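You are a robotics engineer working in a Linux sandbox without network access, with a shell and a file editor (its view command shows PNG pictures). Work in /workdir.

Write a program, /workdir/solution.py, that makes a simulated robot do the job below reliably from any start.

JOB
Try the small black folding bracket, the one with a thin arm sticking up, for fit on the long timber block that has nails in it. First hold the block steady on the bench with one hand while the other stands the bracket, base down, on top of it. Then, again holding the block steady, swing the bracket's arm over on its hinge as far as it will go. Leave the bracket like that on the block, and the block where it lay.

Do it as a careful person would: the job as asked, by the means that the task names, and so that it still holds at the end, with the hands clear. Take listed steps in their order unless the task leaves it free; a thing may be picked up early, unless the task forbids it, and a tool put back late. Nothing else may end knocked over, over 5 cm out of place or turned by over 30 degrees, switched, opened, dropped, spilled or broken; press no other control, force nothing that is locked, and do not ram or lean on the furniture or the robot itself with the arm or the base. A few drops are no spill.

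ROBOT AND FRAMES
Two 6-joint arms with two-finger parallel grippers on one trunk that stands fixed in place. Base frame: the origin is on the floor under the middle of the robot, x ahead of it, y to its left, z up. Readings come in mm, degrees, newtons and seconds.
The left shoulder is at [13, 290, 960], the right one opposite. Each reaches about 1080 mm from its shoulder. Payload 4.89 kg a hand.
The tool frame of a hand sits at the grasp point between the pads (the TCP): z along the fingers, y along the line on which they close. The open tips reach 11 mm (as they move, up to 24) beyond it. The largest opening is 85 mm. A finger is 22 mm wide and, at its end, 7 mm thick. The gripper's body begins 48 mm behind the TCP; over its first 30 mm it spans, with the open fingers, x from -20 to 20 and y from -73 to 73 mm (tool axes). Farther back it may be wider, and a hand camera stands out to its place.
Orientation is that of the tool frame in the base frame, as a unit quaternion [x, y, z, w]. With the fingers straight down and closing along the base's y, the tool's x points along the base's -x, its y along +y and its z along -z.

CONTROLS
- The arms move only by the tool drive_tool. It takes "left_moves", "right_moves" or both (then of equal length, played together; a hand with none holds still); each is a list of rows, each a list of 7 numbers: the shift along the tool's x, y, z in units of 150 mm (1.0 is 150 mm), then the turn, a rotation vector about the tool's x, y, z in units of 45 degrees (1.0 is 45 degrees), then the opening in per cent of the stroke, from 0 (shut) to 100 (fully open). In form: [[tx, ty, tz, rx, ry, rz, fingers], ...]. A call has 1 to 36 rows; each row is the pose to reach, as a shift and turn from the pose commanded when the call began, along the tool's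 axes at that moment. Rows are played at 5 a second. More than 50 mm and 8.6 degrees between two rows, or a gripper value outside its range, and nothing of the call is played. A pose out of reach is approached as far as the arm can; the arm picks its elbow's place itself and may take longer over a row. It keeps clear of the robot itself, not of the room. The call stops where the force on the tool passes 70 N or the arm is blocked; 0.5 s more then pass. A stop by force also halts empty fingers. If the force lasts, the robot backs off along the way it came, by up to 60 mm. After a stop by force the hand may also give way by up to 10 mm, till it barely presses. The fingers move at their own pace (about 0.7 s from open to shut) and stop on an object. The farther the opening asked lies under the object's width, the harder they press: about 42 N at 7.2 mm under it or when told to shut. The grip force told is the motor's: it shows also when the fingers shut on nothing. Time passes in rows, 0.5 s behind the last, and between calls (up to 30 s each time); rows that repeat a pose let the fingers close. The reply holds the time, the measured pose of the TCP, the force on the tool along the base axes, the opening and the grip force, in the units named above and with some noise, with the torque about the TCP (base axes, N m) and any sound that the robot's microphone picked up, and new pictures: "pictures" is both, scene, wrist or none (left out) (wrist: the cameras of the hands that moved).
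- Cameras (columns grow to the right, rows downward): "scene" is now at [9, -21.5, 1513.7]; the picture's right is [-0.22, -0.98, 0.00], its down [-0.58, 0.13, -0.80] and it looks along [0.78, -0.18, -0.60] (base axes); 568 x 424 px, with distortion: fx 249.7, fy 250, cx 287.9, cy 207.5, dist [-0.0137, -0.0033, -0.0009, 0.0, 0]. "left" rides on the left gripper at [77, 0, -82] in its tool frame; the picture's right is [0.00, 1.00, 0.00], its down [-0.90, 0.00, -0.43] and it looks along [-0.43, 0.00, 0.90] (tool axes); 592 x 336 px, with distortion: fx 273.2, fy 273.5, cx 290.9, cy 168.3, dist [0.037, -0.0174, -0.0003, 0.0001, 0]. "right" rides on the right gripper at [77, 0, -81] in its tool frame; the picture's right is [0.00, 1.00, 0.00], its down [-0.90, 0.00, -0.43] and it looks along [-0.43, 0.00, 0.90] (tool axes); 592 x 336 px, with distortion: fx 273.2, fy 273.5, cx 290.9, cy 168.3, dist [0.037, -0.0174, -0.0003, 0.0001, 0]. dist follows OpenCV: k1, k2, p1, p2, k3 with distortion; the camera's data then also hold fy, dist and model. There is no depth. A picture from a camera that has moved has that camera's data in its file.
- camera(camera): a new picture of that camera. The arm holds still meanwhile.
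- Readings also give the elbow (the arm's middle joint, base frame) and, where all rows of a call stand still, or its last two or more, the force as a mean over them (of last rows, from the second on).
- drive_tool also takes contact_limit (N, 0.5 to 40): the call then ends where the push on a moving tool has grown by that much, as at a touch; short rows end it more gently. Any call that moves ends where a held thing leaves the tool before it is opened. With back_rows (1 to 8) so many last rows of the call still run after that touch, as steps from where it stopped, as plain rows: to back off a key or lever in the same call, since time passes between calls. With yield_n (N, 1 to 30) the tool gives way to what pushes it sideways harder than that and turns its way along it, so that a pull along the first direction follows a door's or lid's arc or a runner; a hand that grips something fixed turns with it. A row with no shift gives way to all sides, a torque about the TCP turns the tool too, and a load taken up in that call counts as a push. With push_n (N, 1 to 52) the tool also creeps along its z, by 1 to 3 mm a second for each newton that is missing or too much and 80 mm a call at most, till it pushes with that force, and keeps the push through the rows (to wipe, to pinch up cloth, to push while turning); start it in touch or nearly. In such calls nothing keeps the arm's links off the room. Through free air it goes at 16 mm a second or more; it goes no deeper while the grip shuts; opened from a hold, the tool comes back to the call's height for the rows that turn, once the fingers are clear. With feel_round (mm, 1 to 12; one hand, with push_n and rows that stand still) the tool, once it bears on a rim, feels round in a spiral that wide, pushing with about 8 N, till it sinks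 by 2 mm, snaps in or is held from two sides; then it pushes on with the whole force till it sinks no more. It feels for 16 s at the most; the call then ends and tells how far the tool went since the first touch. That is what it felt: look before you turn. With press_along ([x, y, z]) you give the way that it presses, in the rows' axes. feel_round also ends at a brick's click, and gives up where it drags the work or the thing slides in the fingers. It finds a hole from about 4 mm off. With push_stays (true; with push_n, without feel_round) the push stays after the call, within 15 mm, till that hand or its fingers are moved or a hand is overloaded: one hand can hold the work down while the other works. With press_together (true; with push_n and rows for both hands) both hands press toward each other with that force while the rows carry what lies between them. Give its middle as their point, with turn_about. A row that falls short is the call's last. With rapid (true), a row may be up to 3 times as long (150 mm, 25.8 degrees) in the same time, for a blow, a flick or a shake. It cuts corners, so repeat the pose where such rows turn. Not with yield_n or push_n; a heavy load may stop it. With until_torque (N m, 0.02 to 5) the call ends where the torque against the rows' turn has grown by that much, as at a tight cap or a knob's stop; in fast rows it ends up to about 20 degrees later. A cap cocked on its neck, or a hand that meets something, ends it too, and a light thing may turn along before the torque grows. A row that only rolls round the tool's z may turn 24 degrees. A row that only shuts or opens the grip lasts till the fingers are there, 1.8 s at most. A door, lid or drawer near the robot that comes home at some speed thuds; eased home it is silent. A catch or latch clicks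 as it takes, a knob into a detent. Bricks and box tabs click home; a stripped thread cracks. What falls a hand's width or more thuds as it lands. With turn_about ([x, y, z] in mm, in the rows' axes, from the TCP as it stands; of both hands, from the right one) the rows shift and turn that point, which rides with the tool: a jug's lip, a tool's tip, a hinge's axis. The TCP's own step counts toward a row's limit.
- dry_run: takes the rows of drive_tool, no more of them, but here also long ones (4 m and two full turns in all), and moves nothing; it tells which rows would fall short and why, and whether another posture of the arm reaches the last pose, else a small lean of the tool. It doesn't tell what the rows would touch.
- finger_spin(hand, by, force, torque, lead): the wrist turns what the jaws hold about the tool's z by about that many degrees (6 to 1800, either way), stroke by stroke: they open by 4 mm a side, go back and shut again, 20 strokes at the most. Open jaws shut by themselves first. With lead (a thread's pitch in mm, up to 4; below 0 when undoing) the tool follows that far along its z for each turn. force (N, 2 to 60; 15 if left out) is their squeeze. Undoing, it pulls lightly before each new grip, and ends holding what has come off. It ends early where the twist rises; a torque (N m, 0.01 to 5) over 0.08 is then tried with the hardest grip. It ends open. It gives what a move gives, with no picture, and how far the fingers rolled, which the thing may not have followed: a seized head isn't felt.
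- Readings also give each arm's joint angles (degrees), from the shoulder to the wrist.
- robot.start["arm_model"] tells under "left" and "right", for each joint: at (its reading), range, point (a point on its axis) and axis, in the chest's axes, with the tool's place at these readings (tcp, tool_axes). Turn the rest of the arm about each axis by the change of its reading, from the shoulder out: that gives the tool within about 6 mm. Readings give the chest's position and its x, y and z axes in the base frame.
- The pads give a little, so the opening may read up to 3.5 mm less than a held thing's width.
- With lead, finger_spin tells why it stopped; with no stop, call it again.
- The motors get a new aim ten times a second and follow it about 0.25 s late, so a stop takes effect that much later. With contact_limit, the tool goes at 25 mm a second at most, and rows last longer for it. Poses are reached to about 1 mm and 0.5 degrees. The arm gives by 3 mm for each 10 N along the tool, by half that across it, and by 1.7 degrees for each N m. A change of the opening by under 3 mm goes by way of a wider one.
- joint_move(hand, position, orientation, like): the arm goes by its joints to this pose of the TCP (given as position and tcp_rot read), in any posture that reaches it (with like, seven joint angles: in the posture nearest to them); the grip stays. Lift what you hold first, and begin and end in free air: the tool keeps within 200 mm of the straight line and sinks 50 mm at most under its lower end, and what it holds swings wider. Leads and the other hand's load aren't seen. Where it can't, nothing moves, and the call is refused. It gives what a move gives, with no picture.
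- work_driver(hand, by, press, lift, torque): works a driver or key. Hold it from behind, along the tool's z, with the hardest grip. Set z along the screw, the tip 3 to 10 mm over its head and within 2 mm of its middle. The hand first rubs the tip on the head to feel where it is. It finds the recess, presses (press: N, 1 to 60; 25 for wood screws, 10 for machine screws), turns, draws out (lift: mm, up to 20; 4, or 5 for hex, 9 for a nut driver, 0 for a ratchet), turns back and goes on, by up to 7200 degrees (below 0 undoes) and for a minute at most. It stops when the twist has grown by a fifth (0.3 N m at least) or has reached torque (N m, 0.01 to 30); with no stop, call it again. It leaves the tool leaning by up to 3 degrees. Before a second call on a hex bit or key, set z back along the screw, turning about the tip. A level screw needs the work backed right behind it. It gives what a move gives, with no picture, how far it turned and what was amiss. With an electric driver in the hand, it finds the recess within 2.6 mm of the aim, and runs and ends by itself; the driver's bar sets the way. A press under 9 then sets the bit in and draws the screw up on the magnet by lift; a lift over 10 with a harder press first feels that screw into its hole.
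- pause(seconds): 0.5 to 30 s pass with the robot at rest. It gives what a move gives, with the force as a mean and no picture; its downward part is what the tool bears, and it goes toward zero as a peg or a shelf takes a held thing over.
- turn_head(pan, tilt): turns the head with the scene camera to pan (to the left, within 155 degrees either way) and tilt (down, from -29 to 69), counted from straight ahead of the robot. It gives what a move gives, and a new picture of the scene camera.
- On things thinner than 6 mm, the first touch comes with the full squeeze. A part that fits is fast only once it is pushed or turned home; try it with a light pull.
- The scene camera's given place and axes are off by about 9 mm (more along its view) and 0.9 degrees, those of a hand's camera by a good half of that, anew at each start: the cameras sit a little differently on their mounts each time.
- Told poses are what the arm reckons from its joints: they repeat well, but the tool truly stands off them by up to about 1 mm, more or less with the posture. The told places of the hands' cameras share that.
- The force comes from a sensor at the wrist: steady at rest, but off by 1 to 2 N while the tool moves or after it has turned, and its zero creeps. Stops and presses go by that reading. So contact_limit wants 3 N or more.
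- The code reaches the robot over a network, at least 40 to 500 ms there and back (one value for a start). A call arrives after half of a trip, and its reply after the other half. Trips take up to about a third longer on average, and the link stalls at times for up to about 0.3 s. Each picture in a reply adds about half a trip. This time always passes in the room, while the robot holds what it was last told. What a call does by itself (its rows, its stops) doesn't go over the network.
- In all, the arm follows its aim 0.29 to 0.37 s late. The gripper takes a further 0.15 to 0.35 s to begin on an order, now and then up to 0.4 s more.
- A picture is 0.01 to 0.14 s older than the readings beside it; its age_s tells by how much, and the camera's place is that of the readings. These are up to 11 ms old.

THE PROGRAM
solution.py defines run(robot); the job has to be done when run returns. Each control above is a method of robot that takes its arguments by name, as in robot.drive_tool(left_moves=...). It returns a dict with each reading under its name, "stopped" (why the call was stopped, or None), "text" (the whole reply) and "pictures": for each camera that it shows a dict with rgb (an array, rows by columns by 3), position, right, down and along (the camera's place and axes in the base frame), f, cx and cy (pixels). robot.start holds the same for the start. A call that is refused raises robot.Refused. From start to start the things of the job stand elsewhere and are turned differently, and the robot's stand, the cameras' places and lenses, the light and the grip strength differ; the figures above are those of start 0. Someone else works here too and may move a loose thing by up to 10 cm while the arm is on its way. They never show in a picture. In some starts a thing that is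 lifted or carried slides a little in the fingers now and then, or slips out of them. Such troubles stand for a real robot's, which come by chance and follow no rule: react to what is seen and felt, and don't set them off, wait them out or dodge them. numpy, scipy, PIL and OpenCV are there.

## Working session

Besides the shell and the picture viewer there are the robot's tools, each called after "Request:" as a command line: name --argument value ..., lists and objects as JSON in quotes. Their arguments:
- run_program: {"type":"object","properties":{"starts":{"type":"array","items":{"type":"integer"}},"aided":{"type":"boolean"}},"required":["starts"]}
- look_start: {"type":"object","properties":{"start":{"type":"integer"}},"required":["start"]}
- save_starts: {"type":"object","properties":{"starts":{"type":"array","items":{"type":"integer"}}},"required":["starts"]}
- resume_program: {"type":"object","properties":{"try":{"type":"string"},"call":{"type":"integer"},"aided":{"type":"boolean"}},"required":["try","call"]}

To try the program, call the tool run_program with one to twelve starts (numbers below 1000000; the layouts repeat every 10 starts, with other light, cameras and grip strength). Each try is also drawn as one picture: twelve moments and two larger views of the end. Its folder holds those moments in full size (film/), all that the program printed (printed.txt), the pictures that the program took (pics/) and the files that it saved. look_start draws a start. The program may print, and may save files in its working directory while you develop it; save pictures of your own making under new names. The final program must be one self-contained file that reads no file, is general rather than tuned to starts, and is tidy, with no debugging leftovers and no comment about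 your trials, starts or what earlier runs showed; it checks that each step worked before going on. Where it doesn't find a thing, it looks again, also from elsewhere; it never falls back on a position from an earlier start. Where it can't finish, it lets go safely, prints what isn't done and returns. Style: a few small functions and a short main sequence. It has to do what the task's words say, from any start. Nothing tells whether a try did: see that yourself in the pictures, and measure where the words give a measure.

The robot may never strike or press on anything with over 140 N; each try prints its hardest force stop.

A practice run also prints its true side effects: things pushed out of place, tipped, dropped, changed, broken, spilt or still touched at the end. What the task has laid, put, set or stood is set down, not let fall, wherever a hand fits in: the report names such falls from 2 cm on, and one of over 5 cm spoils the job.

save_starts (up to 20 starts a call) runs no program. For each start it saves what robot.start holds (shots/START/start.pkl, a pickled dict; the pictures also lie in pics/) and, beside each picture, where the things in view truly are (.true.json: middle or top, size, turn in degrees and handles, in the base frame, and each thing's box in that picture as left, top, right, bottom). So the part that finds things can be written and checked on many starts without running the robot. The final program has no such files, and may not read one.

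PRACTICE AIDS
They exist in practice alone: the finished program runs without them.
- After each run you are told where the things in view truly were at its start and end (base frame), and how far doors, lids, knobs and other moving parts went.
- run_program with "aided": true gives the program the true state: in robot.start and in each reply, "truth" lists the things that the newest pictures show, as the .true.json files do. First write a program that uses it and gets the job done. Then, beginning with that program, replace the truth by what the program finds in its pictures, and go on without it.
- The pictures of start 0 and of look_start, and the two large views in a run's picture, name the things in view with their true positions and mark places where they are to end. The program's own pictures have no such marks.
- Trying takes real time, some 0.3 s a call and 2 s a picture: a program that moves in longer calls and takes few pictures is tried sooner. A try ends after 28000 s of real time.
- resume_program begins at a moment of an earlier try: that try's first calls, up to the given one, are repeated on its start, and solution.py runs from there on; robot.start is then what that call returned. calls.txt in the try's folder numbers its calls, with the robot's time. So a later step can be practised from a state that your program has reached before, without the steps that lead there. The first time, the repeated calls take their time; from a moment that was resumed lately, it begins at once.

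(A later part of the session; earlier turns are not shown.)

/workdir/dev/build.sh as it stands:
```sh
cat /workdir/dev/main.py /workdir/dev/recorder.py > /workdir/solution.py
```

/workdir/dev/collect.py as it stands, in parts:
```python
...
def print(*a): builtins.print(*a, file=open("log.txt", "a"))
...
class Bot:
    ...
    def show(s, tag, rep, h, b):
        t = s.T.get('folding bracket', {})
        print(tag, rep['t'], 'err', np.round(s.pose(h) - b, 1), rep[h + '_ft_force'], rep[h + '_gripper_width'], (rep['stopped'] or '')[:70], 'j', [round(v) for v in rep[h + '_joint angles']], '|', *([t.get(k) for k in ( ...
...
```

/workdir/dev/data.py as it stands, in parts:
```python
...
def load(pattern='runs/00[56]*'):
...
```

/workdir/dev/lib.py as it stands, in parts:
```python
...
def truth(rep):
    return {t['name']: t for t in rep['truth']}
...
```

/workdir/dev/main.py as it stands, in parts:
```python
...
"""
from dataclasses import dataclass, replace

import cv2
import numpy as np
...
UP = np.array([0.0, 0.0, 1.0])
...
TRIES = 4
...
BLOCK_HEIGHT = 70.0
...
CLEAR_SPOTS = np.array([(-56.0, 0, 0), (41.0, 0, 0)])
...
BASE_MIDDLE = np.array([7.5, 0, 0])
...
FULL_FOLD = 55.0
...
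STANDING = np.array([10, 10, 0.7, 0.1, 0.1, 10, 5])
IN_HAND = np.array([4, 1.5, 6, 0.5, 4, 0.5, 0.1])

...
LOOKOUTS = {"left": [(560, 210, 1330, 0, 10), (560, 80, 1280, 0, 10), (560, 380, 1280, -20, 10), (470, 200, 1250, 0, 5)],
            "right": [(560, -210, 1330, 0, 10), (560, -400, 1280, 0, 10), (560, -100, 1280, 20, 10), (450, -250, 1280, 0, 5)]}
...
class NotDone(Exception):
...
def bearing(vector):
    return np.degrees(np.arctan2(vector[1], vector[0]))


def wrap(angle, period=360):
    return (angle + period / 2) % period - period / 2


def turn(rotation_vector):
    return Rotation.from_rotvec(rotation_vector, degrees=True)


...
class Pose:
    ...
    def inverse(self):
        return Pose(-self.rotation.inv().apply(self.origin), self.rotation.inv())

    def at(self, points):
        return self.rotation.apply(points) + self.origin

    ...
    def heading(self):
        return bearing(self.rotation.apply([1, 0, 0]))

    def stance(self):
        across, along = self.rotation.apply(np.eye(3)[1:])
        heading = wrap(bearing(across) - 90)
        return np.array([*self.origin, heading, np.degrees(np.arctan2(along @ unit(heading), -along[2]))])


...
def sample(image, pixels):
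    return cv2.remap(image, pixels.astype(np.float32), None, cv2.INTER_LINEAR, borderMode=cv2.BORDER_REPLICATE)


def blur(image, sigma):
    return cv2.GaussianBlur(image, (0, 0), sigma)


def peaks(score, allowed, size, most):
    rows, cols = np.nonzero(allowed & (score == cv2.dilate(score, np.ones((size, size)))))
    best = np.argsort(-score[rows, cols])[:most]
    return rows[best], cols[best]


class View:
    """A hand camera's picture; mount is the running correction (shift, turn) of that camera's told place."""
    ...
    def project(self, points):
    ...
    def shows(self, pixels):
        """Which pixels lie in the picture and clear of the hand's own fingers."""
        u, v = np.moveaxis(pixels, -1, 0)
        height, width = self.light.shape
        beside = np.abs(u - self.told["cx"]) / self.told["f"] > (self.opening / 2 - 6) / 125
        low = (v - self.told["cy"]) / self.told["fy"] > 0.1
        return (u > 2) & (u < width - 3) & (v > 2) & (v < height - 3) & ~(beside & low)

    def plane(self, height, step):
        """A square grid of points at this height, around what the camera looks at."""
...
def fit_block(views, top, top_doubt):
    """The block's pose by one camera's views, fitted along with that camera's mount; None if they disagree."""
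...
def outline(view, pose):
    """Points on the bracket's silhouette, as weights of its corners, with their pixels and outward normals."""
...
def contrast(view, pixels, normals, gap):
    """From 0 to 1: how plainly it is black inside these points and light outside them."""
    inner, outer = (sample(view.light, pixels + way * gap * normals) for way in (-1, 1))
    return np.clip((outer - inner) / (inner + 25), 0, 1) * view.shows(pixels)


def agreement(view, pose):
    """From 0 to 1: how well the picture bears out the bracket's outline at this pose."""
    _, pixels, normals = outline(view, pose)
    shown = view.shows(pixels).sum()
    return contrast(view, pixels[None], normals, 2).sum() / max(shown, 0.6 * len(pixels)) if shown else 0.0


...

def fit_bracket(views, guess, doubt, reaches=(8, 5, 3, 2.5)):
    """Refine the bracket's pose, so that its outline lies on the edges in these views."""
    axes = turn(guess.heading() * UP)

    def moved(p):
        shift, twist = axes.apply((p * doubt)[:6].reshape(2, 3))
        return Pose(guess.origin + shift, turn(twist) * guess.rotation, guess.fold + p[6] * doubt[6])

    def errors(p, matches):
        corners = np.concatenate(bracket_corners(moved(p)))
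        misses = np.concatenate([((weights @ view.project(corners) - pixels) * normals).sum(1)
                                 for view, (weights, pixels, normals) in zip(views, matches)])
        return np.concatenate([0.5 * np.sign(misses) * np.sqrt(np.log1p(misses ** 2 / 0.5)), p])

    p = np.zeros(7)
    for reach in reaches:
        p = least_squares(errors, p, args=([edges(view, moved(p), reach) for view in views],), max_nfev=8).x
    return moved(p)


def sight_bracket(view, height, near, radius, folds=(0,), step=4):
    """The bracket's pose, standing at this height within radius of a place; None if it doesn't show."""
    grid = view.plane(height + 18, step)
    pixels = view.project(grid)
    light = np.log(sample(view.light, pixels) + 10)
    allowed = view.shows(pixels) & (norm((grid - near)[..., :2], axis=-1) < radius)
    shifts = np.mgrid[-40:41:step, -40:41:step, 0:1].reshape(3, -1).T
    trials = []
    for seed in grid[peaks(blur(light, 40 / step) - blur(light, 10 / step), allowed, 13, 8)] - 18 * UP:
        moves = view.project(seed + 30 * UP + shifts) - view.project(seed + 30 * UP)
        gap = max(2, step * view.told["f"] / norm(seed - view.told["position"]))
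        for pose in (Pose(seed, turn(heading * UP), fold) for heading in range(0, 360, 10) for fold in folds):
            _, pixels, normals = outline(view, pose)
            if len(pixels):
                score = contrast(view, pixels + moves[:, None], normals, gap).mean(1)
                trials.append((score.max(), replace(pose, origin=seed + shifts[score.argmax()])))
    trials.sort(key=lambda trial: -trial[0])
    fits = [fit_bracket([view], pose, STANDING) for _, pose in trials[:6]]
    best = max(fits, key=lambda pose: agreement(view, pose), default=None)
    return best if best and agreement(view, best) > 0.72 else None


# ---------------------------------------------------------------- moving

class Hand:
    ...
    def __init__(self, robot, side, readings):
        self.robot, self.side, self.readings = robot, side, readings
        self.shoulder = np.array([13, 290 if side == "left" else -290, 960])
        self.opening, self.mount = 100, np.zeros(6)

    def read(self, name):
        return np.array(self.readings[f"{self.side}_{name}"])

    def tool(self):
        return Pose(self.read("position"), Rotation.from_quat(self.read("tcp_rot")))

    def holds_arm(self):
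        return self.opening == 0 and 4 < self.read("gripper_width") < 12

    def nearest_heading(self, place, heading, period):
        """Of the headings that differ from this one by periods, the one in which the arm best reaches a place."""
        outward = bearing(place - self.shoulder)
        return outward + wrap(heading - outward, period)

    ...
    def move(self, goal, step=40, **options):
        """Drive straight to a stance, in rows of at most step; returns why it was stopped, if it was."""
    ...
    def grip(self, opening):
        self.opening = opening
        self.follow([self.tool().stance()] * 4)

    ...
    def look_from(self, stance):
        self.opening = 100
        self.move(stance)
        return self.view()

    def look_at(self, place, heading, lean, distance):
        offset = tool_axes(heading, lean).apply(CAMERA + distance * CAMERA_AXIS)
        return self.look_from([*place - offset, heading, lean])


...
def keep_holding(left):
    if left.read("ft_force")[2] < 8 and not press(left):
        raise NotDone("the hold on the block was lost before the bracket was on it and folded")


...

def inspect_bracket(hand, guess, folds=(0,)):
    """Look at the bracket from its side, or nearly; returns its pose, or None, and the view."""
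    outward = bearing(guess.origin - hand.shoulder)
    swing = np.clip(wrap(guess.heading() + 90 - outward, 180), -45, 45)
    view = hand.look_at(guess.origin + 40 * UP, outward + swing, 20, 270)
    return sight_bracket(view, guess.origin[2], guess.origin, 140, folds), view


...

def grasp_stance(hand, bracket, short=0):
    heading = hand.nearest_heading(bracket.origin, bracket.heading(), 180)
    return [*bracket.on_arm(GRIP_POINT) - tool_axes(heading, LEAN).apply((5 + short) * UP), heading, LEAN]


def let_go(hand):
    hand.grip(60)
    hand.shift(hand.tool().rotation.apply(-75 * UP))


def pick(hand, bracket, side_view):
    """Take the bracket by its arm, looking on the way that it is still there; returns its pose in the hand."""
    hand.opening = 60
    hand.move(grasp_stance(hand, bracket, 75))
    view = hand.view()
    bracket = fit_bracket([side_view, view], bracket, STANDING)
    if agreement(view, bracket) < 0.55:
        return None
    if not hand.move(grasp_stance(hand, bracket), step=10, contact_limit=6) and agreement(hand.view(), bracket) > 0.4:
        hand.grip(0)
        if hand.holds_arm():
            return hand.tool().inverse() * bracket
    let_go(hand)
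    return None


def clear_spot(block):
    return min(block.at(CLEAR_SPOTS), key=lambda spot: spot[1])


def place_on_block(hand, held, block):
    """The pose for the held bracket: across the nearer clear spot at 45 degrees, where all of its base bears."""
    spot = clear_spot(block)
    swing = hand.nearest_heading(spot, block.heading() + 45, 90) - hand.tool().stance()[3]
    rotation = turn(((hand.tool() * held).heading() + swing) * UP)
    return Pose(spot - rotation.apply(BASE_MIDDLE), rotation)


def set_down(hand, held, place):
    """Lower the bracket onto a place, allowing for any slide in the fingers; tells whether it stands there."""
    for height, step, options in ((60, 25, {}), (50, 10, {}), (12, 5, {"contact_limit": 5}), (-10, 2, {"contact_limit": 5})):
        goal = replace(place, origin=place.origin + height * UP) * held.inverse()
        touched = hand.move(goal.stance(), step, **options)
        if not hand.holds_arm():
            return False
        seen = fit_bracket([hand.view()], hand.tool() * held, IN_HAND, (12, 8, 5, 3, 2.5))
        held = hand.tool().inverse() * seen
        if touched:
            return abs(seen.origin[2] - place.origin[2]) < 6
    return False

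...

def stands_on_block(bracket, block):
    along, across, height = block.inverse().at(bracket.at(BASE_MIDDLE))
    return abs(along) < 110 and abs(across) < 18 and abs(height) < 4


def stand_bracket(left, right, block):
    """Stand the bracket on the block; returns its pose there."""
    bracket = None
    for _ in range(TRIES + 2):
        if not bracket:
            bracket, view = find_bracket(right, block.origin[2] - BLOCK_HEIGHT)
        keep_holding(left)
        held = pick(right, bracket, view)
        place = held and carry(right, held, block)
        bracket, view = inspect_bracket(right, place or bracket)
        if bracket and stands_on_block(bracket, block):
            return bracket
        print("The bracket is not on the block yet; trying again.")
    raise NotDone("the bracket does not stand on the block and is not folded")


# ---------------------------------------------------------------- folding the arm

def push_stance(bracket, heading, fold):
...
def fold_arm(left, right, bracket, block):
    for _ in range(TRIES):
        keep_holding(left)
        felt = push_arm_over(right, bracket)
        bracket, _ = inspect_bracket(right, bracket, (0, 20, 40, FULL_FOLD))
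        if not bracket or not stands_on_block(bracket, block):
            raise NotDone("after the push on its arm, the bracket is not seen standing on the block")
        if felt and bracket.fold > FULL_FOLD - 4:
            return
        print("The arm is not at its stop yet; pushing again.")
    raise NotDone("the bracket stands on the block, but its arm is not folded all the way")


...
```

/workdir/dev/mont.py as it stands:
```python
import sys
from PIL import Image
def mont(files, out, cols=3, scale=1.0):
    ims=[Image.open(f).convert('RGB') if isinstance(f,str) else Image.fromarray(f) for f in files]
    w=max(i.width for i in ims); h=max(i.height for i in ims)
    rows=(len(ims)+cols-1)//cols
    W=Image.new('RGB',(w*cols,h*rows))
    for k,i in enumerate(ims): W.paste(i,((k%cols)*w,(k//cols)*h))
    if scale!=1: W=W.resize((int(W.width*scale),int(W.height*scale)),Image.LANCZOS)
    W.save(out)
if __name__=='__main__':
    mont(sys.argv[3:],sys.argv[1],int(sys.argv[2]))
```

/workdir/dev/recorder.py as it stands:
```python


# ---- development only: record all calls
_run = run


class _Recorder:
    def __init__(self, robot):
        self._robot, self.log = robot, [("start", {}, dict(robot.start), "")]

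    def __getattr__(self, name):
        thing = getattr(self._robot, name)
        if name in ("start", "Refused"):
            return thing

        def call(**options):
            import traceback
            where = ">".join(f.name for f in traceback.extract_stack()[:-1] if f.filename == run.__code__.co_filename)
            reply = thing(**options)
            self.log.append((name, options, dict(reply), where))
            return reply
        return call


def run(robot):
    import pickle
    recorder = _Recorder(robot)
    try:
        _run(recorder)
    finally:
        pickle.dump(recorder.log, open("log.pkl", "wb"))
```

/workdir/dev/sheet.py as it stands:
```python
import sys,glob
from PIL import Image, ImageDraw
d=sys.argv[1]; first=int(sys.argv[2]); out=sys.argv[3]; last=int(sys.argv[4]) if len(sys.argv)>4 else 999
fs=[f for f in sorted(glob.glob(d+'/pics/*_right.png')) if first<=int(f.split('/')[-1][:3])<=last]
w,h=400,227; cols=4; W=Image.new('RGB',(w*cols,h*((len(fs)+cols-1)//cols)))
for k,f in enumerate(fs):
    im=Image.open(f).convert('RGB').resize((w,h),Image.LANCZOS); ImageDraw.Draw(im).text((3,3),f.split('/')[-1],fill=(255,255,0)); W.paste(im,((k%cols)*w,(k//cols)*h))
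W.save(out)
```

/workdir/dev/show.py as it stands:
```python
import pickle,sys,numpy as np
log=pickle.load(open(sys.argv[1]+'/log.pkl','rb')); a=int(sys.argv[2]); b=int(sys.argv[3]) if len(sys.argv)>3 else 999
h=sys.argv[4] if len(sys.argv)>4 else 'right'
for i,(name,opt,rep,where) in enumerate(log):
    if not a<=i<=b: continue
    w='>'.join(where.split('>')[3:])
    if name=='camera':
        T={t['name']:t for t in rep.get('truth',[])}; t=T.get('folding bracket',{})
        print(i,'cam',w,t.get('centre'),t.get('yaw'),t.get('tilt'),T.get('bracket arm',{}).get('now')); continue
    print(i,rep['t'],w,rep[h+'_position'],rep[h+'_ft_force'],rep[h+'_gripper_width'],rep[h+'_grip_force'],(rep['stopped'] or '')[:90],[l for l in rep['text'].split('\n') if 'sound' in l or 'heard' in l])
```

View /workdir/m0.png

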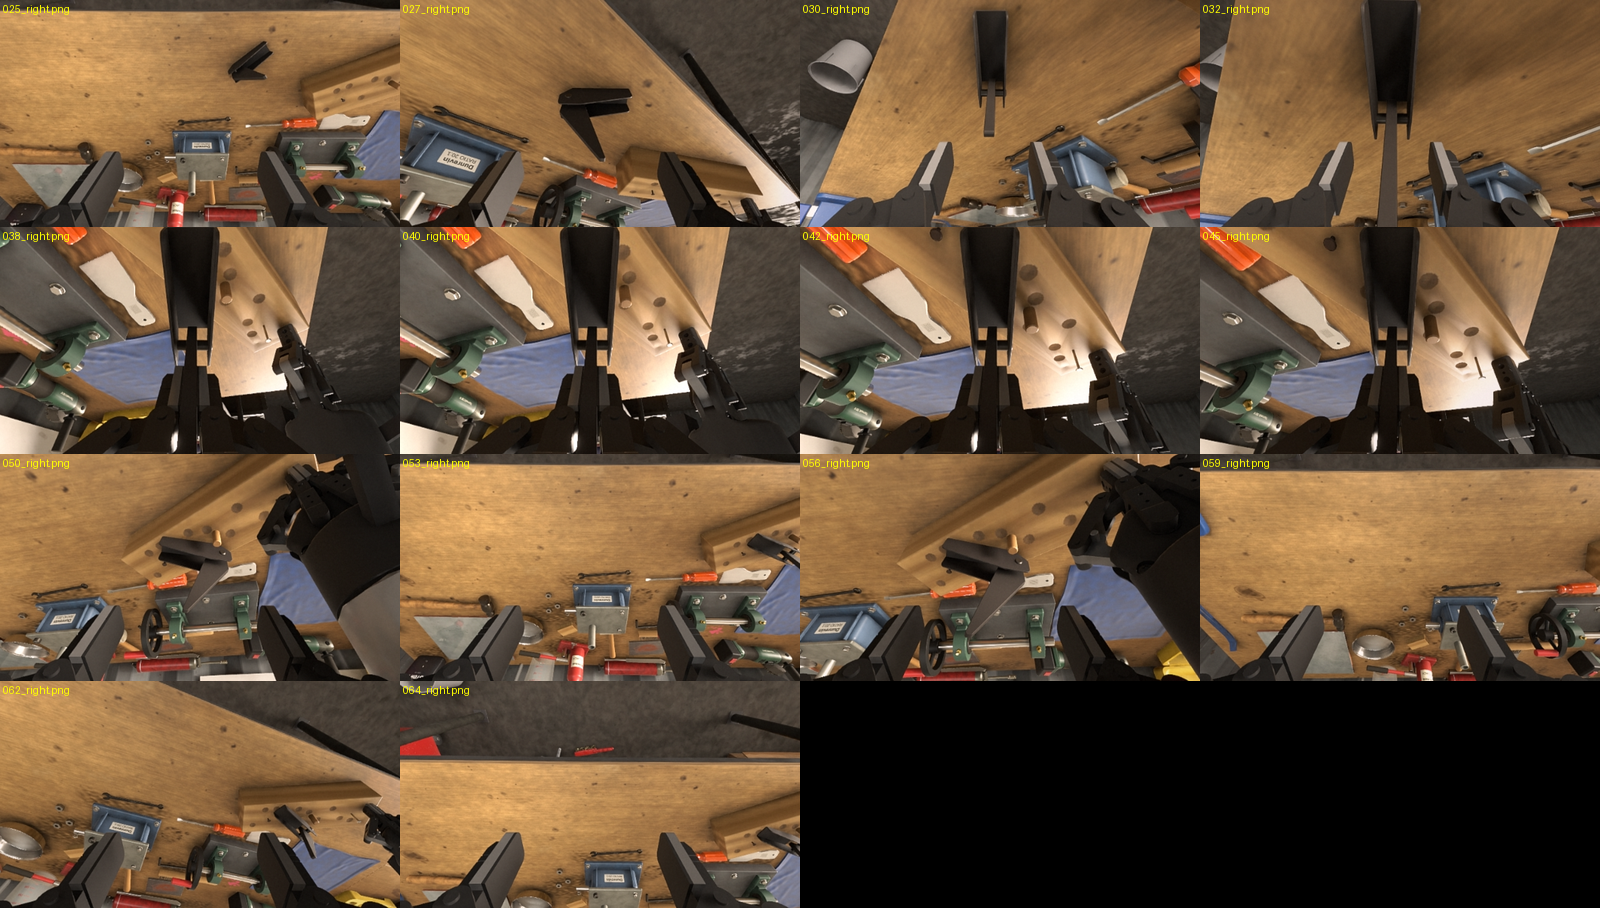

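```bash
cd /workdir; python dev/show.py runs/010_start104 24 62; echo; python dev/show.py runs/010_start111 26 37; python - <<'EOF'
import pickle
log=pickle.load(open('/workdir/runs/010_start104/log.pkl','rb'))
for n,o,r,w in log[26:32]:
    if r.get('stopped'): print(r['text'][-600:])
EOF
```

```text
24 cam pick>view [781.0, -189.0, 958.0] 37.0 0 0.0
25 40.1 pick>move>follow [769.9, -197.0, 1025.1] [-0.2, 0.5, -0.4] 51.2 0.0  []
26 cam pick>view [781.0, -189.0, 958.0] 37.0 0 0.0
27 42.9 pick>grip>follow [770.3, -197.4, 1024.4] [0.9, -0.5, 0.0] 8.1 35.8  []
28 44.8 carry>shift>move>follow [768.8, -196.9, 1154.3] [-0.1, 0.3, -0.8] 0.0 26.3  []
29 46.3 carry>let_go>grip>follow [769.0, -196.6, 1154.1] [0.9, -0.3, 0.4] 50.7 0.1  []
30 47.4 carry>let_go>shift>move>follow [744.1, -215.4, 1222.1] [0.3, 0.3, -0.7] 50.7 0.0  []
31 50.1 inspect_bracket>look_at>look_from>move>follow [707.4, -134.9, 1118.7] [-0.4, -3.4, 1.0] 84.8 0.0  []
32 cam inspect_bracket>look_at>look_from>view [784.0, -187.0, 958.0] 37.0 0 7.2
33 54.2 pick>move>follow [753.9, -210.3, 1087.6] [0.0, 0.6, 0.4] 50.7 0.1  []
34 cam pick>view [784.0, -187.0, 958.0] 37.0 0 7.2
35 58.2 pick>move>follow [778.0, -190.2, 1020.8] [0.5, -1.5, 0.2] 50.7 0.0  []
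36 cam pick>view [784.0, -187.0, 958.0] 37.0 0 7.2
37 60.5 pick>grip>follow [778.2, -190.3, 1021.4] [0.5, -1.3, 0.0] 8.1 36.0  []
38 62.5 carry>shift>move>follow [778.5, -189.8, 1150.2] [-0.3, -0.6, -0.5] 0.0 27.1  []
39 64.0 carry>let_go>grip>follow [778.4, -190.3, 1149.8] [-0.1, -1.1, -0.2] 51.2 0.0  []
40 65.1 carry>let_go>shift>move>follow [753.2, -208.8, 1218.2] [0.2, -0.8, -0.1] 51.2 0.1  []
41 67.8 inspect_bracket>look_at>look_from>move>follow [710.3, -132.3, 1120.1] [-1.0, -2.9, 0.6] 85.3 0.0  []
42 cam inspect_bracket>look_at>look_from>view [786.0, -185.0, 958.0] 36.0 0 12.1
43 72.1 pick>move>follow [760.6, -205.5, 1083.4] [-0.1, -1.0, 0.0] 51.2 0.0  []
44 cam pick>view [786.0, -185.0, 958.0] 36.0 0 12.1
45 76.1 pick>move>follow [784.2, -185.5, 1017.4] [0.4, 0.8, -0.9] 51.2 0.2  []
46 cam pick>view [786.0, -185.0, 958.0] 36.0 0 12.1
47 77.8 pick>grip>follow [784.5, -185.8, 1017.9] [0.9, 0.0, -0.4] 8.1 35.6  []
48 79.7 carry>shift>move>follow [784.1, -185.3, 1146.7] [0.0, 0.5, -3.4] 8.1 36.0  []
49 83.6 carry>set_down>move>follow [714.6, 197.8, 1144.4] [0.1, 1.2, -2.5] 8.1 36.2  []
50 cam carry>set_down>view [722.0, 214.0, 1034.0] 53.0 3 -0.0
51 84.8 carry>set_down>move>follow [710.0, 196.6, 1140.3] [0.7, 0.7, -3.5] 8.1 36.1  []
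52 cam carry>set_down>view [718.0, 213.0, 1030.0] 53.0 3 -0.0
53 86.2 carry>set_down>move>follow [709.9, 196.5, 1139.9] [-0.2, 0.1, -2.6] 8.1 35.2 stopped in row 2 (right hand): the force on the tool changed by as much as was asked; the  []
54 cam carry>set_down>view [719.0, 211.0, 1029.0] 53.0 1 -0.0
55 87.5 carry>shift>move>follow [710.0, 196.6, 1146.8] [-0.7, -0.1, -2.3] 8.1 35.6  []
56 88.4 carry>set_down>move>follow [712.9, 197.4, 1146.3] [-1.0, -0.5, -2.5] 8.1 35.9  []
57 cam carry>set_down>view [720.0, 211.0, 1036.0] 53.0 1 -0.0
58 89.6 carry>set_down>move>follow [709.5, 197.4, 1143.4] [0.0, -0.1, -2.1] 8.1 35.8  []
59 cam carry>set_down>view [718.0, 212.0, 1033.0] 53.0 1 -0.0
60 91.2 carry>set_down>move>follow [710.1, 197.4, 1138.5] [-0.5, -0.3, -2.4] 8.1 36.2 stopped in row 3 (right hand): the force on the tool changed by as much as was asked; the  []
61 cam carry>set_down>view [718.0, 210.0, 1028.0] 53.0 0 0.1
62 92.5 carry>shift>move>follow [709.4, 197.3, 1147.0] [-0.9, -0.7, -3.1] 8.1 35.8  []

26 cam pick>view [806.0, -144.0, 958.0] -116.0 0 0.0
27 46.3 pick>grip>follow [807.9, -134.7, 1024.3] [0.5, -0.6, 0.2] 8.1 21.8  []
28 48.4 carry>shift>move>follow [807.9, -134.5, 1154.7] [-0.3, 0.0, -2.9] 8.1 22.5  []
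29 51.0 carry>set_down>move>follow [725.8, 55.8, 1155.2] [0.1, -1.9, -2.5] 8.1 21.9  []
30 cam carry>set_down>view [721.0, 52.0, 1084.0] -139.0 3 -0.0
31 52.5 carry>set_down>move>follow [725.9, 53.6, 1149.1] [0.2, -1.1, -3.1] 8.1 21.8  []
32 cam carry>set_down>view [719.0, 47.0, 1079.0] -140.0 1 -0.0
33 55.3 carry>set_down>move>follow [726.9, 53.6, 1111.9] [-0.3, -0.6, -2.2] 8.1 21.8  []
34 cam carry>set_down>view [720.0, 48.0, 1041.0] -140.0 2 -0.0
35 58.6 carry>set_down>move>follow [725.3, 53.5, 1097.7] [-0.1, 0.8, -0.3] 8.1 21.8 stopped in row 11 (right hand): the force on the tool changed by as much as was asked; the []
36 cam carry>set_down>view [719.0, 48.0, 1028.0] -140.0 0 1.6
37 60.6 carry>let_go>grip>follow [725.7, 53.4, 1097.5] [-0.2, 0.5, 0.2] 50.8 0.1  []
```

```bash
cd /workdir; python dev/sheet.py runs/010_start104 24 m0.png 90
```

```text
(no output)
```

View /workdir/m0.png

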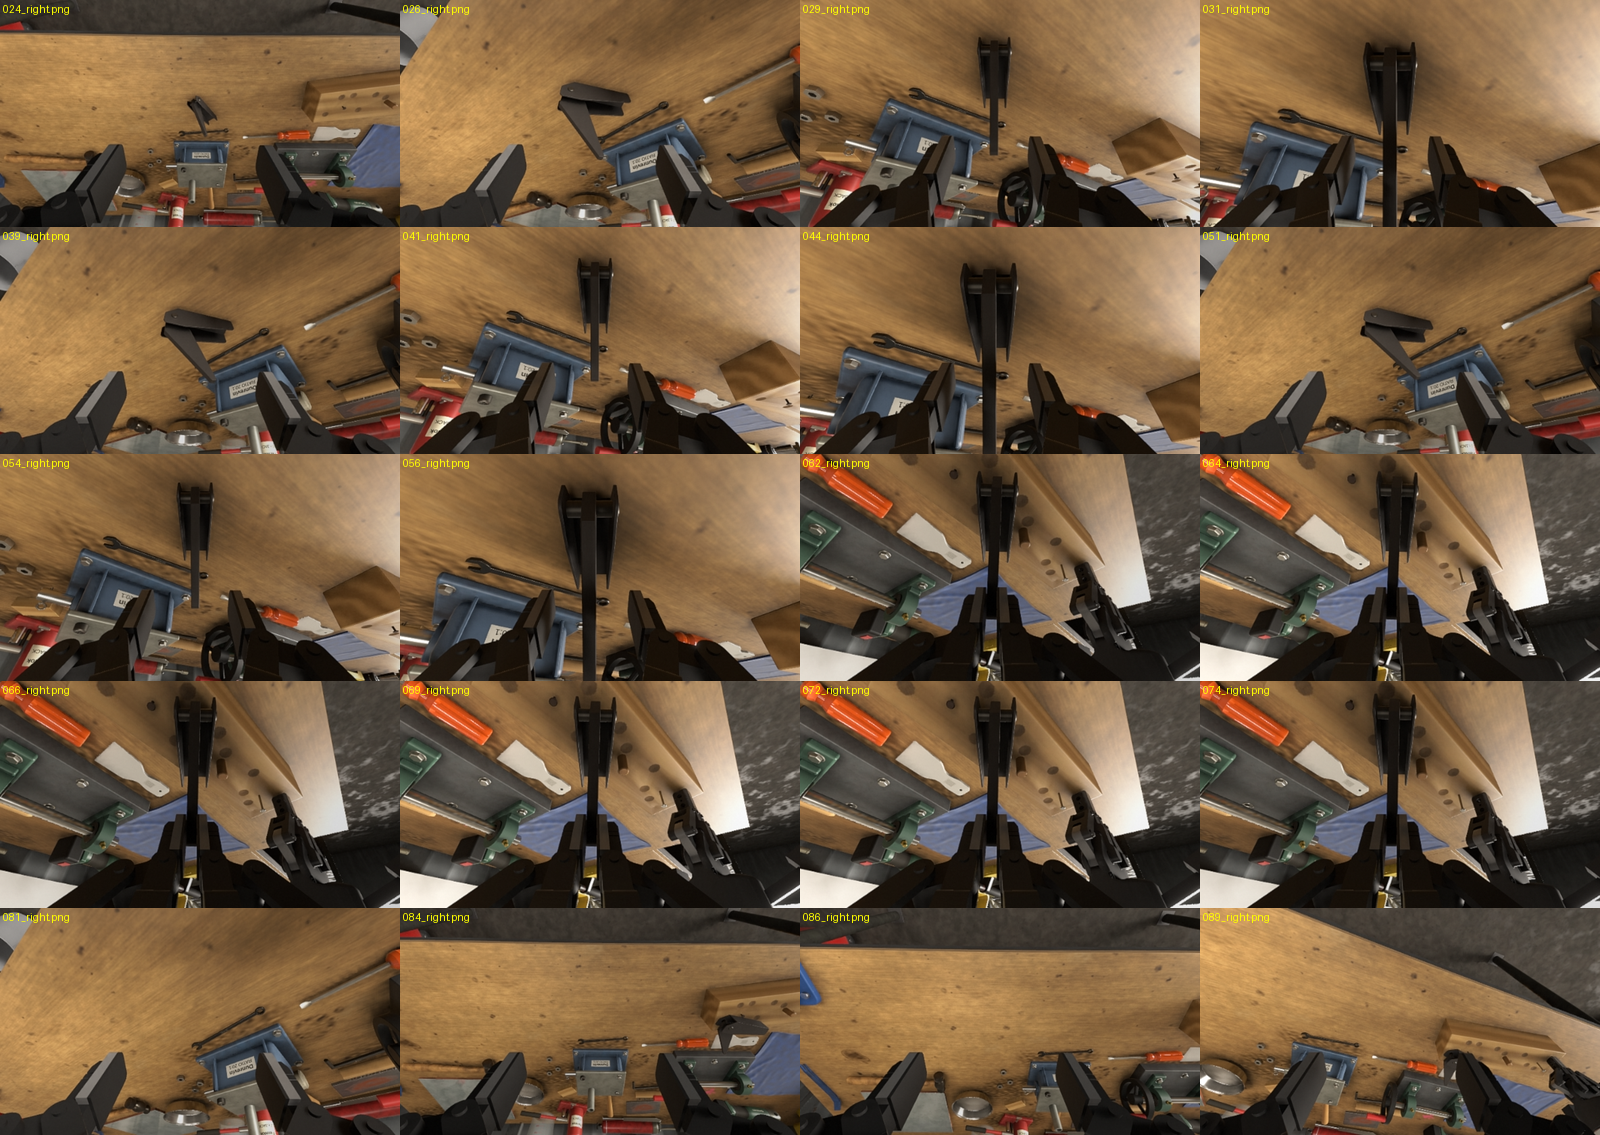

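```bash
cd /workdir; python - <<'EOF'
import pickle, numpy as np
log=pickle.load(open('/workdir/runs/010_start104/log.pkl','rb'))
for i in (27,28):
    n,o,r,w=log[i]; print(np.round(o['right_moves'],3).tolist()); print('\n'.join(l for l in r['text'].split('\n') if not l.startswith(('left','chest','head'))))
EOF
python dev/show.py runs/010_start104 63 70
cat > solution.py <<'EOF'
import numpy as np
from scipy.spatial.transform import Rotation
def run(robot):
    r = robot.start
    up = Rotation.from_quat(r["right_tcp_rot"]).inv().apply([0, 0, 1.0])
    for k in range(10):
        r = robot.drive_tool(right_moves=[[*map(float, up * 8 / 150), 0, 0, 0, 0]], pictures="wrist")
        T = {t["name"]: t for t in r["truth"]}; b = T.get("folding bracket", {})
        print(r["t"], r["right_position"][2], r["right_ft_force"], r["right_gripper_width"], b.get("centre"), b.get("tilt"), T.get("bracket arm", {}).get("now"), r["stopped"])
EOF
```

```text
[[0.0, 0.0, 0.0, 0.001, -0.0, -0.001, 0.0], [0.0, 0.0, 0.0, 0.001, -0.0, -0.001, 0.0], [0.0, 0.0, 0.0, 0.001, -0.0, -0.001, 0.0], [0.0, 0.0, 0.0, 0.001, -0.0, -0.001, 0.0]]
t: 42.9
right_position: [770.3, -197.4, 1024.4]
right_tcp_rot: [-0.306, 0.927, 0.069, 0.205]
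right_ft_force: [0.9, -0.5, 0.0]
right_mean force: [0.69, -0.36, 0.01]
right_wrist_torque: [0.02, 0.03, 0.05]
right_gripper_width: 8.1
right_grip_force: 35.8
right_joint angles: [2.5, 24.4, 0.0, 86.5, 132.0, 76.3, -31.4]
right_elbow: [235.0, -405.1, 1347.0]
right joints allow a turn about the tool's z of: [200.0, -140.0]
[[-0.061, 0.0, -0.13, 0.003, -0.0, -0.001, 0.0], [-0.121, 0.001, -0.26, 0.003, -0.0, -0.001, 0.0], [-0.182, 0.001, -0.39, 0.003, -0.0, -0.001, 0.0], [-0.242, 0.001, -0.52, 0.003, -0.0, -0.001, 0.0], [-0.303, 0.002, -0.65, 0.003, -0.0, -0.001, 0.0], [-0.364, 0.002, -0.78, 0.003, -0.0, -0.001, 0.0]]
t: 44.8
right_position: [768.8, -196.9, 1154.3]
right_tcp_rot: [-0.306, 0.927, 0.064, 0.205]
right_ft_force: [-0.1, 0.3, -0.8]
right_wrist_torque: [-0.02, -0.04, -0.01]
right_gripper_width: 0.0
right_grip_force: 26.3
right_joint angles: [2.7, 20.6, 0.0, 72.4, 114.2, 76.8, -31.3]
right_elbow: [209.0, -405.8, 1357.9]
right joints allow a turn about the tool's z of: [200.0, -140.0]
63 94.5 carry>set_down>move>follow [733.5, 71.0, 1124.3] [-0.9, -0.6, -0.1] 0.0 26.7 stopped in row 7 (right hand): the held thing left the tool; the commanded pose is now the []
64 96.0 carry>let_go>grip>follow [733.8, 71.2, 1124.1] [-0.8, -0.6, 0.5] 50.7 0.0  []
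65 97.1 carry>let_go>shift>move>follow [712.1, 46.9, 1191.3] [-0.8, -1.0, -1.0] 50.7 0.1  []
66 100.3 inspect_bracket>look_at>look_from>move>follow [713.2, -131.1, 1120.4] [-1.7, -3.6, 0.8] 84.8 0.0  []
67 cam inspect_bracket>look_at>look_from>view [752.0, 158.0, 1026.0] 77.0 90 4.4
68 103.7 find_bracket>look_from>move>follow [559.8, -210.5, 1329.6] [-0.7, -2.3, -0.6] 84.8 0.3  []
69 cam find_bracket>look_from>view [752.0, 158.0, 1026.0] 77.0 90 4.4
70 107.3 find_bracket>look_from>move>follow [559.9, -400.0, 1280.9] [-1.8, -3.0, 0.2] 84.8 0.0  []
```

Request:
resume_program --try "runs/010_start104" --call 27 --aided true

```text
start 104: the program ran to its end; ended at 53 s after 10 calls; force stops 0; side effects: timber block is still touched; picture: runs/011_start104/film.png
truly, at the start (base frame, mm): timber block middle [712.0, 244.0, 975.0], turned -81.0 degrees; folding bracket middle [781.0, -189.0, 958.0], turned 37.0 degrees; bracket arm middle [763.0, -202.0, 995.0], turned to 0.0 degrees (shut 0.0, open 55.0); beech dowel middle [711.0, 254.0, 1010.0], slid to 0.0 (shut 0.0, open 25.0); rusty nail middle [726.0, 155.0, 998.0], slid to 0.0 (shut 0.0, open 30.0); black combination spanner middle [876.0, -184.0, 942.0], turned -84.0 degrees; orange flat screwdriver middle [880.0, 48.0, 953.0], turned -86.0 degrees; broad plastic scraper middle [876.0, 247.0, 942.0], turned -87.0 degrees
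truly, at the end (base frame, mm): timber block middle [712.0, 244.0, 975.0], turned -81.0 degrees; folding bracket middle [782.0, -186.0, 958.0], turned 37.0 degrees; bracket arm middle [768.0, -197.0, 993.0], turned to 6.7 degrees (shut 0.0, open 55.0); beech dowel middle [711.0, 254.0, 1010.0], slid to 0.0 (shut 0.0, open 25.0); black combination spanner middle [876.0, -184.0, 942.0], turned -84.0 degrees; socket cap screw middle [948.0, -246.0, 1037.0], turned to 0.0 degrees (shut 0.0, open 360.0); hex cover bolt middle [946.0, -132.0, 1037.0], turned to 0.0 degrees (shut 0.0, open 180.0); rusty nail middle [726.0, 155.0, 998.0], slid to 0.0 (shut 0.0, open 30.0); gearbox cover middle [990.0, -190.0, 1028.0], slid to 0.0 (shut -1.0, open 1.0); filler pipe middle [1015.0, -220.0, 1067.0], turned to 0.0 degrees (shut 0.0, open 180.0); broad plastic scraper middle [876.0, 247.0, 942.0], turned -87.0 degrees; split pin middle [990.0, -300.0, 1002.0], slid to -0.0 (shut 0.0, open 26.0); hex nut middle [965.0, -370.0, 945.0], turned -44.0 degrees; hex nut middle [1015.0, -345.0, 945.0], turned -90.0 degrees; orange flat screwdriver middle [880.0, 48.0, 953.0], turned -86.0 degrees; hex nut middle [1040.0, -380.0, 945.0], turned -67.0 degrees
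truly, parts that move: bracket arm turns from 0 (shut) to 55 (open) degrees: 0 at the start, 0 to 6.7 on the way, 6.7 at the end; beech dowel slides from 0 (shut) to 25 (open) mm: 0 at the start, 0 to 0 on the way, 0 at the end; rusty nail slides from 0 (shut) to 30 (open) mm: 0 at the start, 0 to 0 on the way, 0 at the end; shaft handwheel turns from 0 (shut) to 360 (open) degrees: -0 at the start, -0 to -0 on the way, -0 at the end; gearbox cover slides from -1 (shut) to 1 (open) mm: 0 at the start, 0 to 0 on the way, 0 at the end; filler pipe turns from 0 (shut) to 180 (open) degrees: 0 at the start, 0 to 0 on the way, 0 at the end; socket cap screw turns from 0 (shut) to 360 (open) degrees: 0 at the start, 0 to 0 on the way, 0 at the end; split pin slides from 0 (shut) to 26 (open) mm: -0 at the start, -0 to -0 on the way, -0 at the end
43.8 1031.9 [0.8, -0.2, -3.4] 8.1 [780.0, -189.0, 966.0] 0 -0.0 None
44.7 1041.4 [0.0, 0.3, -3.2] 8.1 [780.0, -188.0, 975.0] 0 -0.0 None
45.7 1048.7 [0.9, 0.0, -2.6] 8.1 [780.0, -189.0, 982.0] 0 -0.0 None
46.7 1056.8 [0.3, 0.3, -3.2] 8.1 [780.0, -189.0, 990.0] 0 -0.0 None
47.7 1065.4 [0.4, 0.1, -2.8] 8.1 [780.0, -189.0, 999.0] 0 -0.0 None
48.6 1073.1 [0.3, 0.4, -3.3] 8.1 [780.0, -189.0, 1007.0] 0 -0.0 None
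49.8 1081.4 [-0.2, -0.1, -2.8] 8.1 [780.0, -188.0, 1015.0] 0 -0.0 None
50.7 1089.1 [0.8, 0.1, -3.6] 8.1 [780.0, -188.0, 1023.0] 0 -0.0 None
51.7 1097.8 [0.6, -0.3, -1.4] 0.0 [782.0, -186.0, 958.0] 0 6.7 None
52.7 1097.7 [1.1, 0.7, -0.3] 0.0 [782.0, -186.0, 958.0] 0 6.7 stopped in row 1 (right hand): the held thing left the tool; the commanded pose is now the measured one
```

```bash
cd /workdir; cat > dev/replay.py <<'EOF'
"""offline helpers: views + truth from recorded runs"""
import sys,pickle,numpy as np,cv2
sys.path.insert(0,'/workdir/dev')
from main import *
from mont import mont
def load(d):
    log=pickle.load(open('/workdir/runs/'+d+'/log.pkl','rb')); R=dict(log[0][2]); T={}; out={}; mount=np.zeros(6); cal=[]
    for i,(n,o,r,w) in enumerate(log):
        if n=='drive_tool': R.update(r)
        if n=='camera':
            T={**T,**{t['name']:t for t in r.get('truth',[])}}
            if o['camera']=='right':
                v=View(r['pictures']['right'],R['right_gripper_width'],mount); v.where=w; v.truth=T
                v.tool=Pose(np.array(R['right_position']),Rotation.from_quat(R['right_tcp_rot'])); out[i]=v
                if 'measure_block' in w: cal.append(v); top=R['left_position'][2]-24
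    block=fit_block(cal[-3:],top,0.7)
    return out,block
def true_br(v):
    t=v.truth['folding bracket']; return Pose(np.array(t['centre'])-18*UP,turn(t['yaw']*UP),v.truth['bracket arm']['now'])
def err(T,p): return np.round([*T.inverse().at(p.origin),wrap(p.heading()-T.heading()),p.fold-T.fold],1)
def draw(v,pose,crop=130,sc=1):
    im=cv2.resize(v.rgb.astype(np.uint8),None,fx=sc,fy=sc,interpolation=cv2.INTER_CUBIC)
    _,px,_=outline(v,pose)
    for q,ok in zip(px,v.shows(px)): cv2.circle(im,tuple(np.round((q+0.5)*sc-0.5).astype(int)),1,(0,255,0) if ok else (255,0,0),-1)
    c=np.clip(px.mean(0),crop,np.array(v.light.shape[::-1])-crop).astype(int)*sc
    return im[c[1]-crop*sc:c[1]+crop*sc,c[0]-crop*sc:c[0]+crop*sc]
EOF
cat > dev/t9.py <<'EOF'
from replay import *
V,block=load('010_start106'); ims=[]
for i,v in V.items():
    if 'inspect' in v.where or 'find_bracket' in v.where:
        T=true_br(v); P=fit_bracket([v],T,STANDING); print(i,v.where[-40:],err(T,P),round(agreement(v,P),2))
        if i in(40,44): ims.append(draw(v,P,80,2))
V,block=load('010_start104'); g=V[46]; held=g.tool.inverse()*true_br(g)
for doubt in ([4,1.5,6,0.5,4,0.5,0.1],[8,1.5,8,0.5,5,0.5,5]):
  for i in (50,52,54,57):
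    v=V[i]; T=true_br(v); E=v.tool*held; o=[]
    fits=[fit_bracket([v],replace(E,origin=E.origin-d*UP),np.array(doubt),(12,8,5,3,2.5)) for d in (0,12,24,36,48)]
    P=max(fits,key=lambda p:agreement(v,p))
    print(i,[round(agreement(v,p),2) for p in fits],err(T,P),np.round(P.rotation.as_euler('ZYX',degrees=True)[1],1),'true fit',round(agreement(v,fit_bracket([v],T,np.array(doubt))),2))
    if i==50: ims.append(draw(v,P,160,1))
mont(ims,'/workdir/m0.png',4)
EOF
cd dev; python t9.py
```

```text
20 tand_bracket>find_bracket>look_from>view [-1.3  0.2 -0.2  0.   0.3] 0.97
22 t>inspect_bracket>look_at>look_from>view [-1.3 -0.6 -0.4 -0.   0.4] 0.99
40 t>inspect_bracket>look_at>look_from>view [ 1.2  1.6 -0.   0.2  1.9] 0.67
42 tand_bracket>find_bracket>look_from>view [ 1.3  0.1 -0.2 -0.4 -2.5] 0.69
44 t>inspect_bracket>look_at>look_from>view [1.3 1.5 0.2 0.4 1.4] 0.63
46 tand_bracket>find_bracket>look_from>view [0. 0. 0. 0. 0.] 0.0
48 tand_bracket>find_bracket>look_from>view [ 1.5  8.8 -0.  -9.3  0. ] 0.29
50 tand_bracket>find_bracket>look_from>view [0. 0. 0. 0. 0.] 0.0
50 [np.float64(0.25), np.float64(0.22), np.float64(0.46), np.float64(0.47), np.float64(0.52)] [-15.1  -0.4   0.6   0.2  12.1] -1.9 true fit 0.84
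52 [np.float64(0.25), np.float64(0.23), np.float64(0.43), np.float64(0.62), np.float64(0.52)] [-5.9 -0.6  1.9  0.4 12.1] -5.8 true fit 0.76
54 [np.float64(0.24), np.float64(0.21), np.float64(0.72), np.float64(0.62), np.float64(0.62)] [-2.5  0.1  2.   0.2 12.1] -0.5 true fit 0.77
57 [np.float64(0.25), np.float64(0.22), np.float64(0.86), np.float64(0.69), np.float64(0.69)] [-1.2 -0.2  0.9 -0.4 12.1] -0.3 true fit 0.89
50 [np.float64(0.25), np.float64(0.3), np.float64(0.48), np.float64(0.66), np.float64(0.69)] [-2.8 -0.  -0.8 -0.2  8.9] -5.3 true fit 0.84
52 [np.float64(0.25), np.float64(0.24), np.float64(0.48), np.float64(0.64), np.float64(0.61)] [-4.2 -0.5 -0.1  0.4  9.7] -6.7 true fit 0.76
54 [np.float64(0.24), np.float64(0.32), np.float64(0.75), np.float64(0.64), np.float64(0.62)] [-1.   0.1  0.2  0.1  7.5] -1.0 true fit 0.77
57 [np.float64(0.26), np.float64(0.35), np.float64(0.89), np.float64(0.72), np.float64(0.72)] [ 0.1 -0.2 -0.5 -0.4  7.3] -0.7 true fit 0.89
```

View /workdir/m0.png

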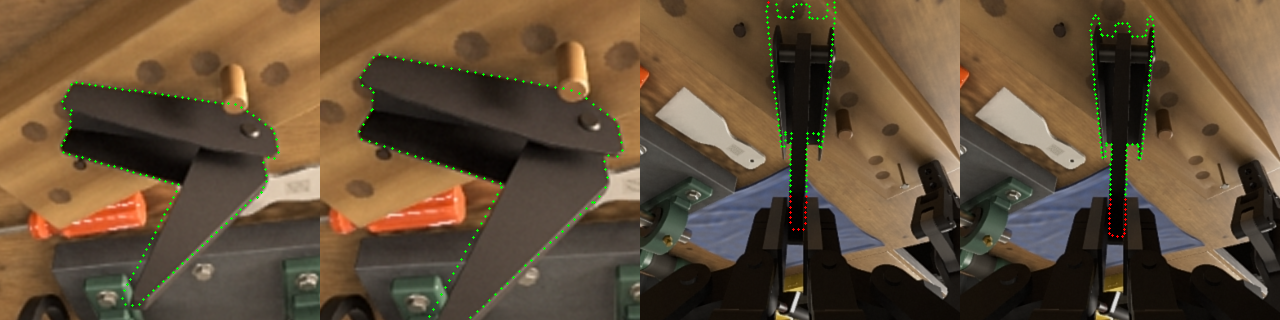

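```bash
cd /workdir; python - <<'EOF'
s=open('dev/main.py').read()
def between(a,b): 
    i=s.index(a); return s[i:s.index(b,i)]
s=s.replace("IN_HAND = np.array([4, 1.5, 6, 0.5, 4, 0.5, 0.1])","IN_HAND = np.array([8, 1.5, 8, 0.5, 5, 0.5, 5])")
s=s.replace(between("def sight_bracket(","# ---------------------------------------------------------------- moving"),'''def best_fit(view, guesses, doubt):
    fits = [fit_bracket([view], guess, doubt) for guess in guesses]
    return max(fits, key=lambda pose: agreement(view, pose), default=None)


def search_bracket(view, height, fold, near, radius, step=4):
    """The pose that best explains one of the dark blobs at this height, within radius of a place."""
    grid = view.plane(height + 18, step)
    pixels = view.project(grid)
    light = np.log(sample(view.light, pixels) + 10)
    allowed = view.shows(pixels) & (norm((grid - near)[..., :2], axis=-1) < radius)
    shifts = np.mgrid[-40:41:step, -40:41:step, 0:1].reshape(3, -1).T
    trials = []
    for seed in grid[peaks(blur(light, 40 / step) - blur(light, 10 / step), allowed, 13, 8)] - 18 * UP:
        moves = view.project(seed + 30 * UP + shifts) - view.project(seed + 30 * UP)
        gap = max(2, step * view.told["f"] / norm(seed - view.told["position"]))
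        for pose in (Pose(seed, turn(heading * UP), fold) for heading in range(0, 360, 10)):
            _, pixels, normals = outline(view, pose)
            if len(pixels):
                score = contrast(view, pixels + moves[:, None], normals, gap).mean(1)
                trials.append((score.max(), replace(pose, origin=seed + shifts[score.argmax()])))
    trials.sort(key=lambda trial: -trial[0])
    return best_fit(view, [pose for _, pose in trials[:6]], STANDING)


def sight_bracket(view, block, near, radius, least=0.75):
    """The bracket's pose, on the bench or on the block, within radius of a place; None if it doesn't show."""
    best, top = None, block.origin[2]
    for fold, place in product((0, 15, 30, 50), ((top - BLOCK_HEIGHT, near, radius), (top, block.origin, 160))):
        pose = search_bracket(view, place[0], fold, *place[1:])
        if pose and agreement(view, pose) > least:
            best, least = pose, agreement(view, pose)
        if least > 0.9:
            break
    return best


''')
s=s.replace("from dataclasses import dataclass, replace\n","from dataclasses import dataclass, replace\nfrom itertools import product\n")
s=s.replace("def fit_bracket(views, guess, doubt, reaches=(8, 5, 3, 2.5)):","def fit_bracket(views, guess, doubt):").replace("for reach in reaches:","for reach in (10, 7, 4, 2.5):")
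s=s.replace("self.opening, self.mount = 100, np.zeros(6)","self.opening, self.mount, self.held = 100, np.zeros(6), None")
s=s.replace(between("def inspect_bracket(","def grasp_stance("),'''def inspect_bracket(hand, block, guess):
    """Look at the bracket from its side, or nearly; returns its pose, or None, and the view."""
    outward = bearing(guess.origin - hand.shoulder)
    swing = np.clip(wrap(guess.heading() + 90 - outward, 180), -45, 45)
    view = hand.look_at(guess.origin + 40 * UP, outward + swing, 20, 270)
    there = best_fit(view, [replace(guess, fold=fold) for fold in range(0, 57, 8)], STANDING)
    score = agreement(view, there)
    elsewhere = score < 0.85 and sight_bracket(view, block, guess.origin, 150, max(score + 0.03, 0.75))
    return elsewhere or (there if score > 0.55 else None), view


def find_bracket(hand, block):
    """Search the bench and the block; returns the bracket's pose and a close view of it."""
    for lookout in LOOKOUTS[hand.side]:
        guess = sight_bracket(hand.look_from(lookout), block, hand.shoulder, 950)
        bracket, view = inspect_bracket(hand, block, guess) if guess else (None, None)
        if bracket:
            return bracket, view
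    raise NotDone("the bracket was not found standing within reach, so it is neither on the block nor folded")


''')
s=s.replace(between("def pick(","def stands_on_block("),'''def pick(hand, bracket, side_view):
    """Take the bracket by its arm, looking on the way that it is still there; tells whether it is held."""
    hand.opening = 60
    hand.move(grasp_stance(hand, bracket, 75))
    view = hand.view()
    bracket = fit_bracket([side_view, view], bracket, STANDING)
    if agreement(view, bracket) < 0.5:
        return False
    if not hand.move(grasp_stance(hand, bracket), step=10, contact_limit=6) and agreement(hand.view(), bracket) > 0.4:
        hand.grip(0)
        hand.held = hand.tool().inverse() * bracket
    if not hand.holds_arm():
        let_go(hand)
    return hand.holds_arm()


def place_on_block(hand, block):
    """The pose for the held bracket: across the nearer clear spot at 45 degrees, where all of its base bears."""
    spot = min(block.at(CLEAR_SPOTS), key=lambda place: place[1])
    swing = hand.nearest_heading(spot, block.heading() + 45, 90) - hand.tool().stance()[3]
    rotation = turn(((hand.tool() * hand.held).heading() + swing) * UP)
    return Pose(spot - rotation.apply(BASE_MIDDLE), rotation)


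def at_height(pose, height):
    return replace(pose, origin=np.array([*pose.origin[:2], height]))


def bring(hand, pose, step, **options):
    """Bring the held bracket to a pose, making up for slides in the fingers; tells whether it was stopped."""
    for _ in range(3):
        stopped = hand.move((pose * hand.held.inverse()).stance(), step, **options)
        if not hand.holds_arm():
            return True
        expected = hand.tool() * hand.held
        slid = [replace(expected, origin=expected.origin - slide * UP) for slide in range(0, 49, 12)]
        seen = best_fit(hand.view(), slid, IN_HAND)
        hand.held = hand.tool().inverse() * seen
        if stopped or norm(seen.origin - pose.origin) < 5:
            break
    return bool(stopped)


def carry(hand, block):
    """Carry the bracket over the block, lower it until it bears, and let go; returns where it should be now."""
    top, place = block.origin[2], place_on_block(hand, block)
    for pose in (hand.tool() * hand.held, place):
        if hand.holds_arm():
            bring(hand, at_height(pose, top + 60), 25)
    for height, step in [(12, 5)] + [(-15, 2)] * TRIES:
        touched = hand.holds_arm() and bring(hand, at_height(place, top + height), step, contact_limit=5)
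        if touched and (hand.tool() * hand.held).origin[2] < top + 7:
            break
    last = hand.tool() * hand.held
    if not hand.holds_arm():
        print("The bracket slipped out of the fingers.")
    let_go(hand)
    over_block = (np.abs(block.inverse().at(last.origin))[:2] < [150, 45]).all()
    return at_height(replace(last, rotation=turn(last.heading() * UP)), top if over_block else top - BLOCK_HEIGHT)


''')
s=s.replace(between("def stand_bracket(","# ---------------------------------------------------------------- folding"),'''def stand_bracket(left, right, block):
    """Stand the bracket on the block; returns its pose there."""
    bracket = None
    for _ in range(2 * TRIES):
        if not bracket:
            bracket, view = find_bracket(right, block)
        if stands_on_block(bracket, block):
            return bracket
        keep_holding(left)
        if pick(right, bracket, view):
            bracket = carry(right, block)
        else:
            print("The bracket was not gripped; looking again.")
        bracket, view = inspect_bracket(right, block, bracket)
    raise NotDone("the bracket does not stand on the block and is not folded")


''')
s=s.replace("inspect_bracket(right, bracket, (0, 20, 40, FULL_FOLD))","inspect_bracket(right, block, bracket)")
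open('dev/main.py','w').write(s)
EOF
sh dev/build.sh; python -c "import solution"
```

```text
(no output)
```

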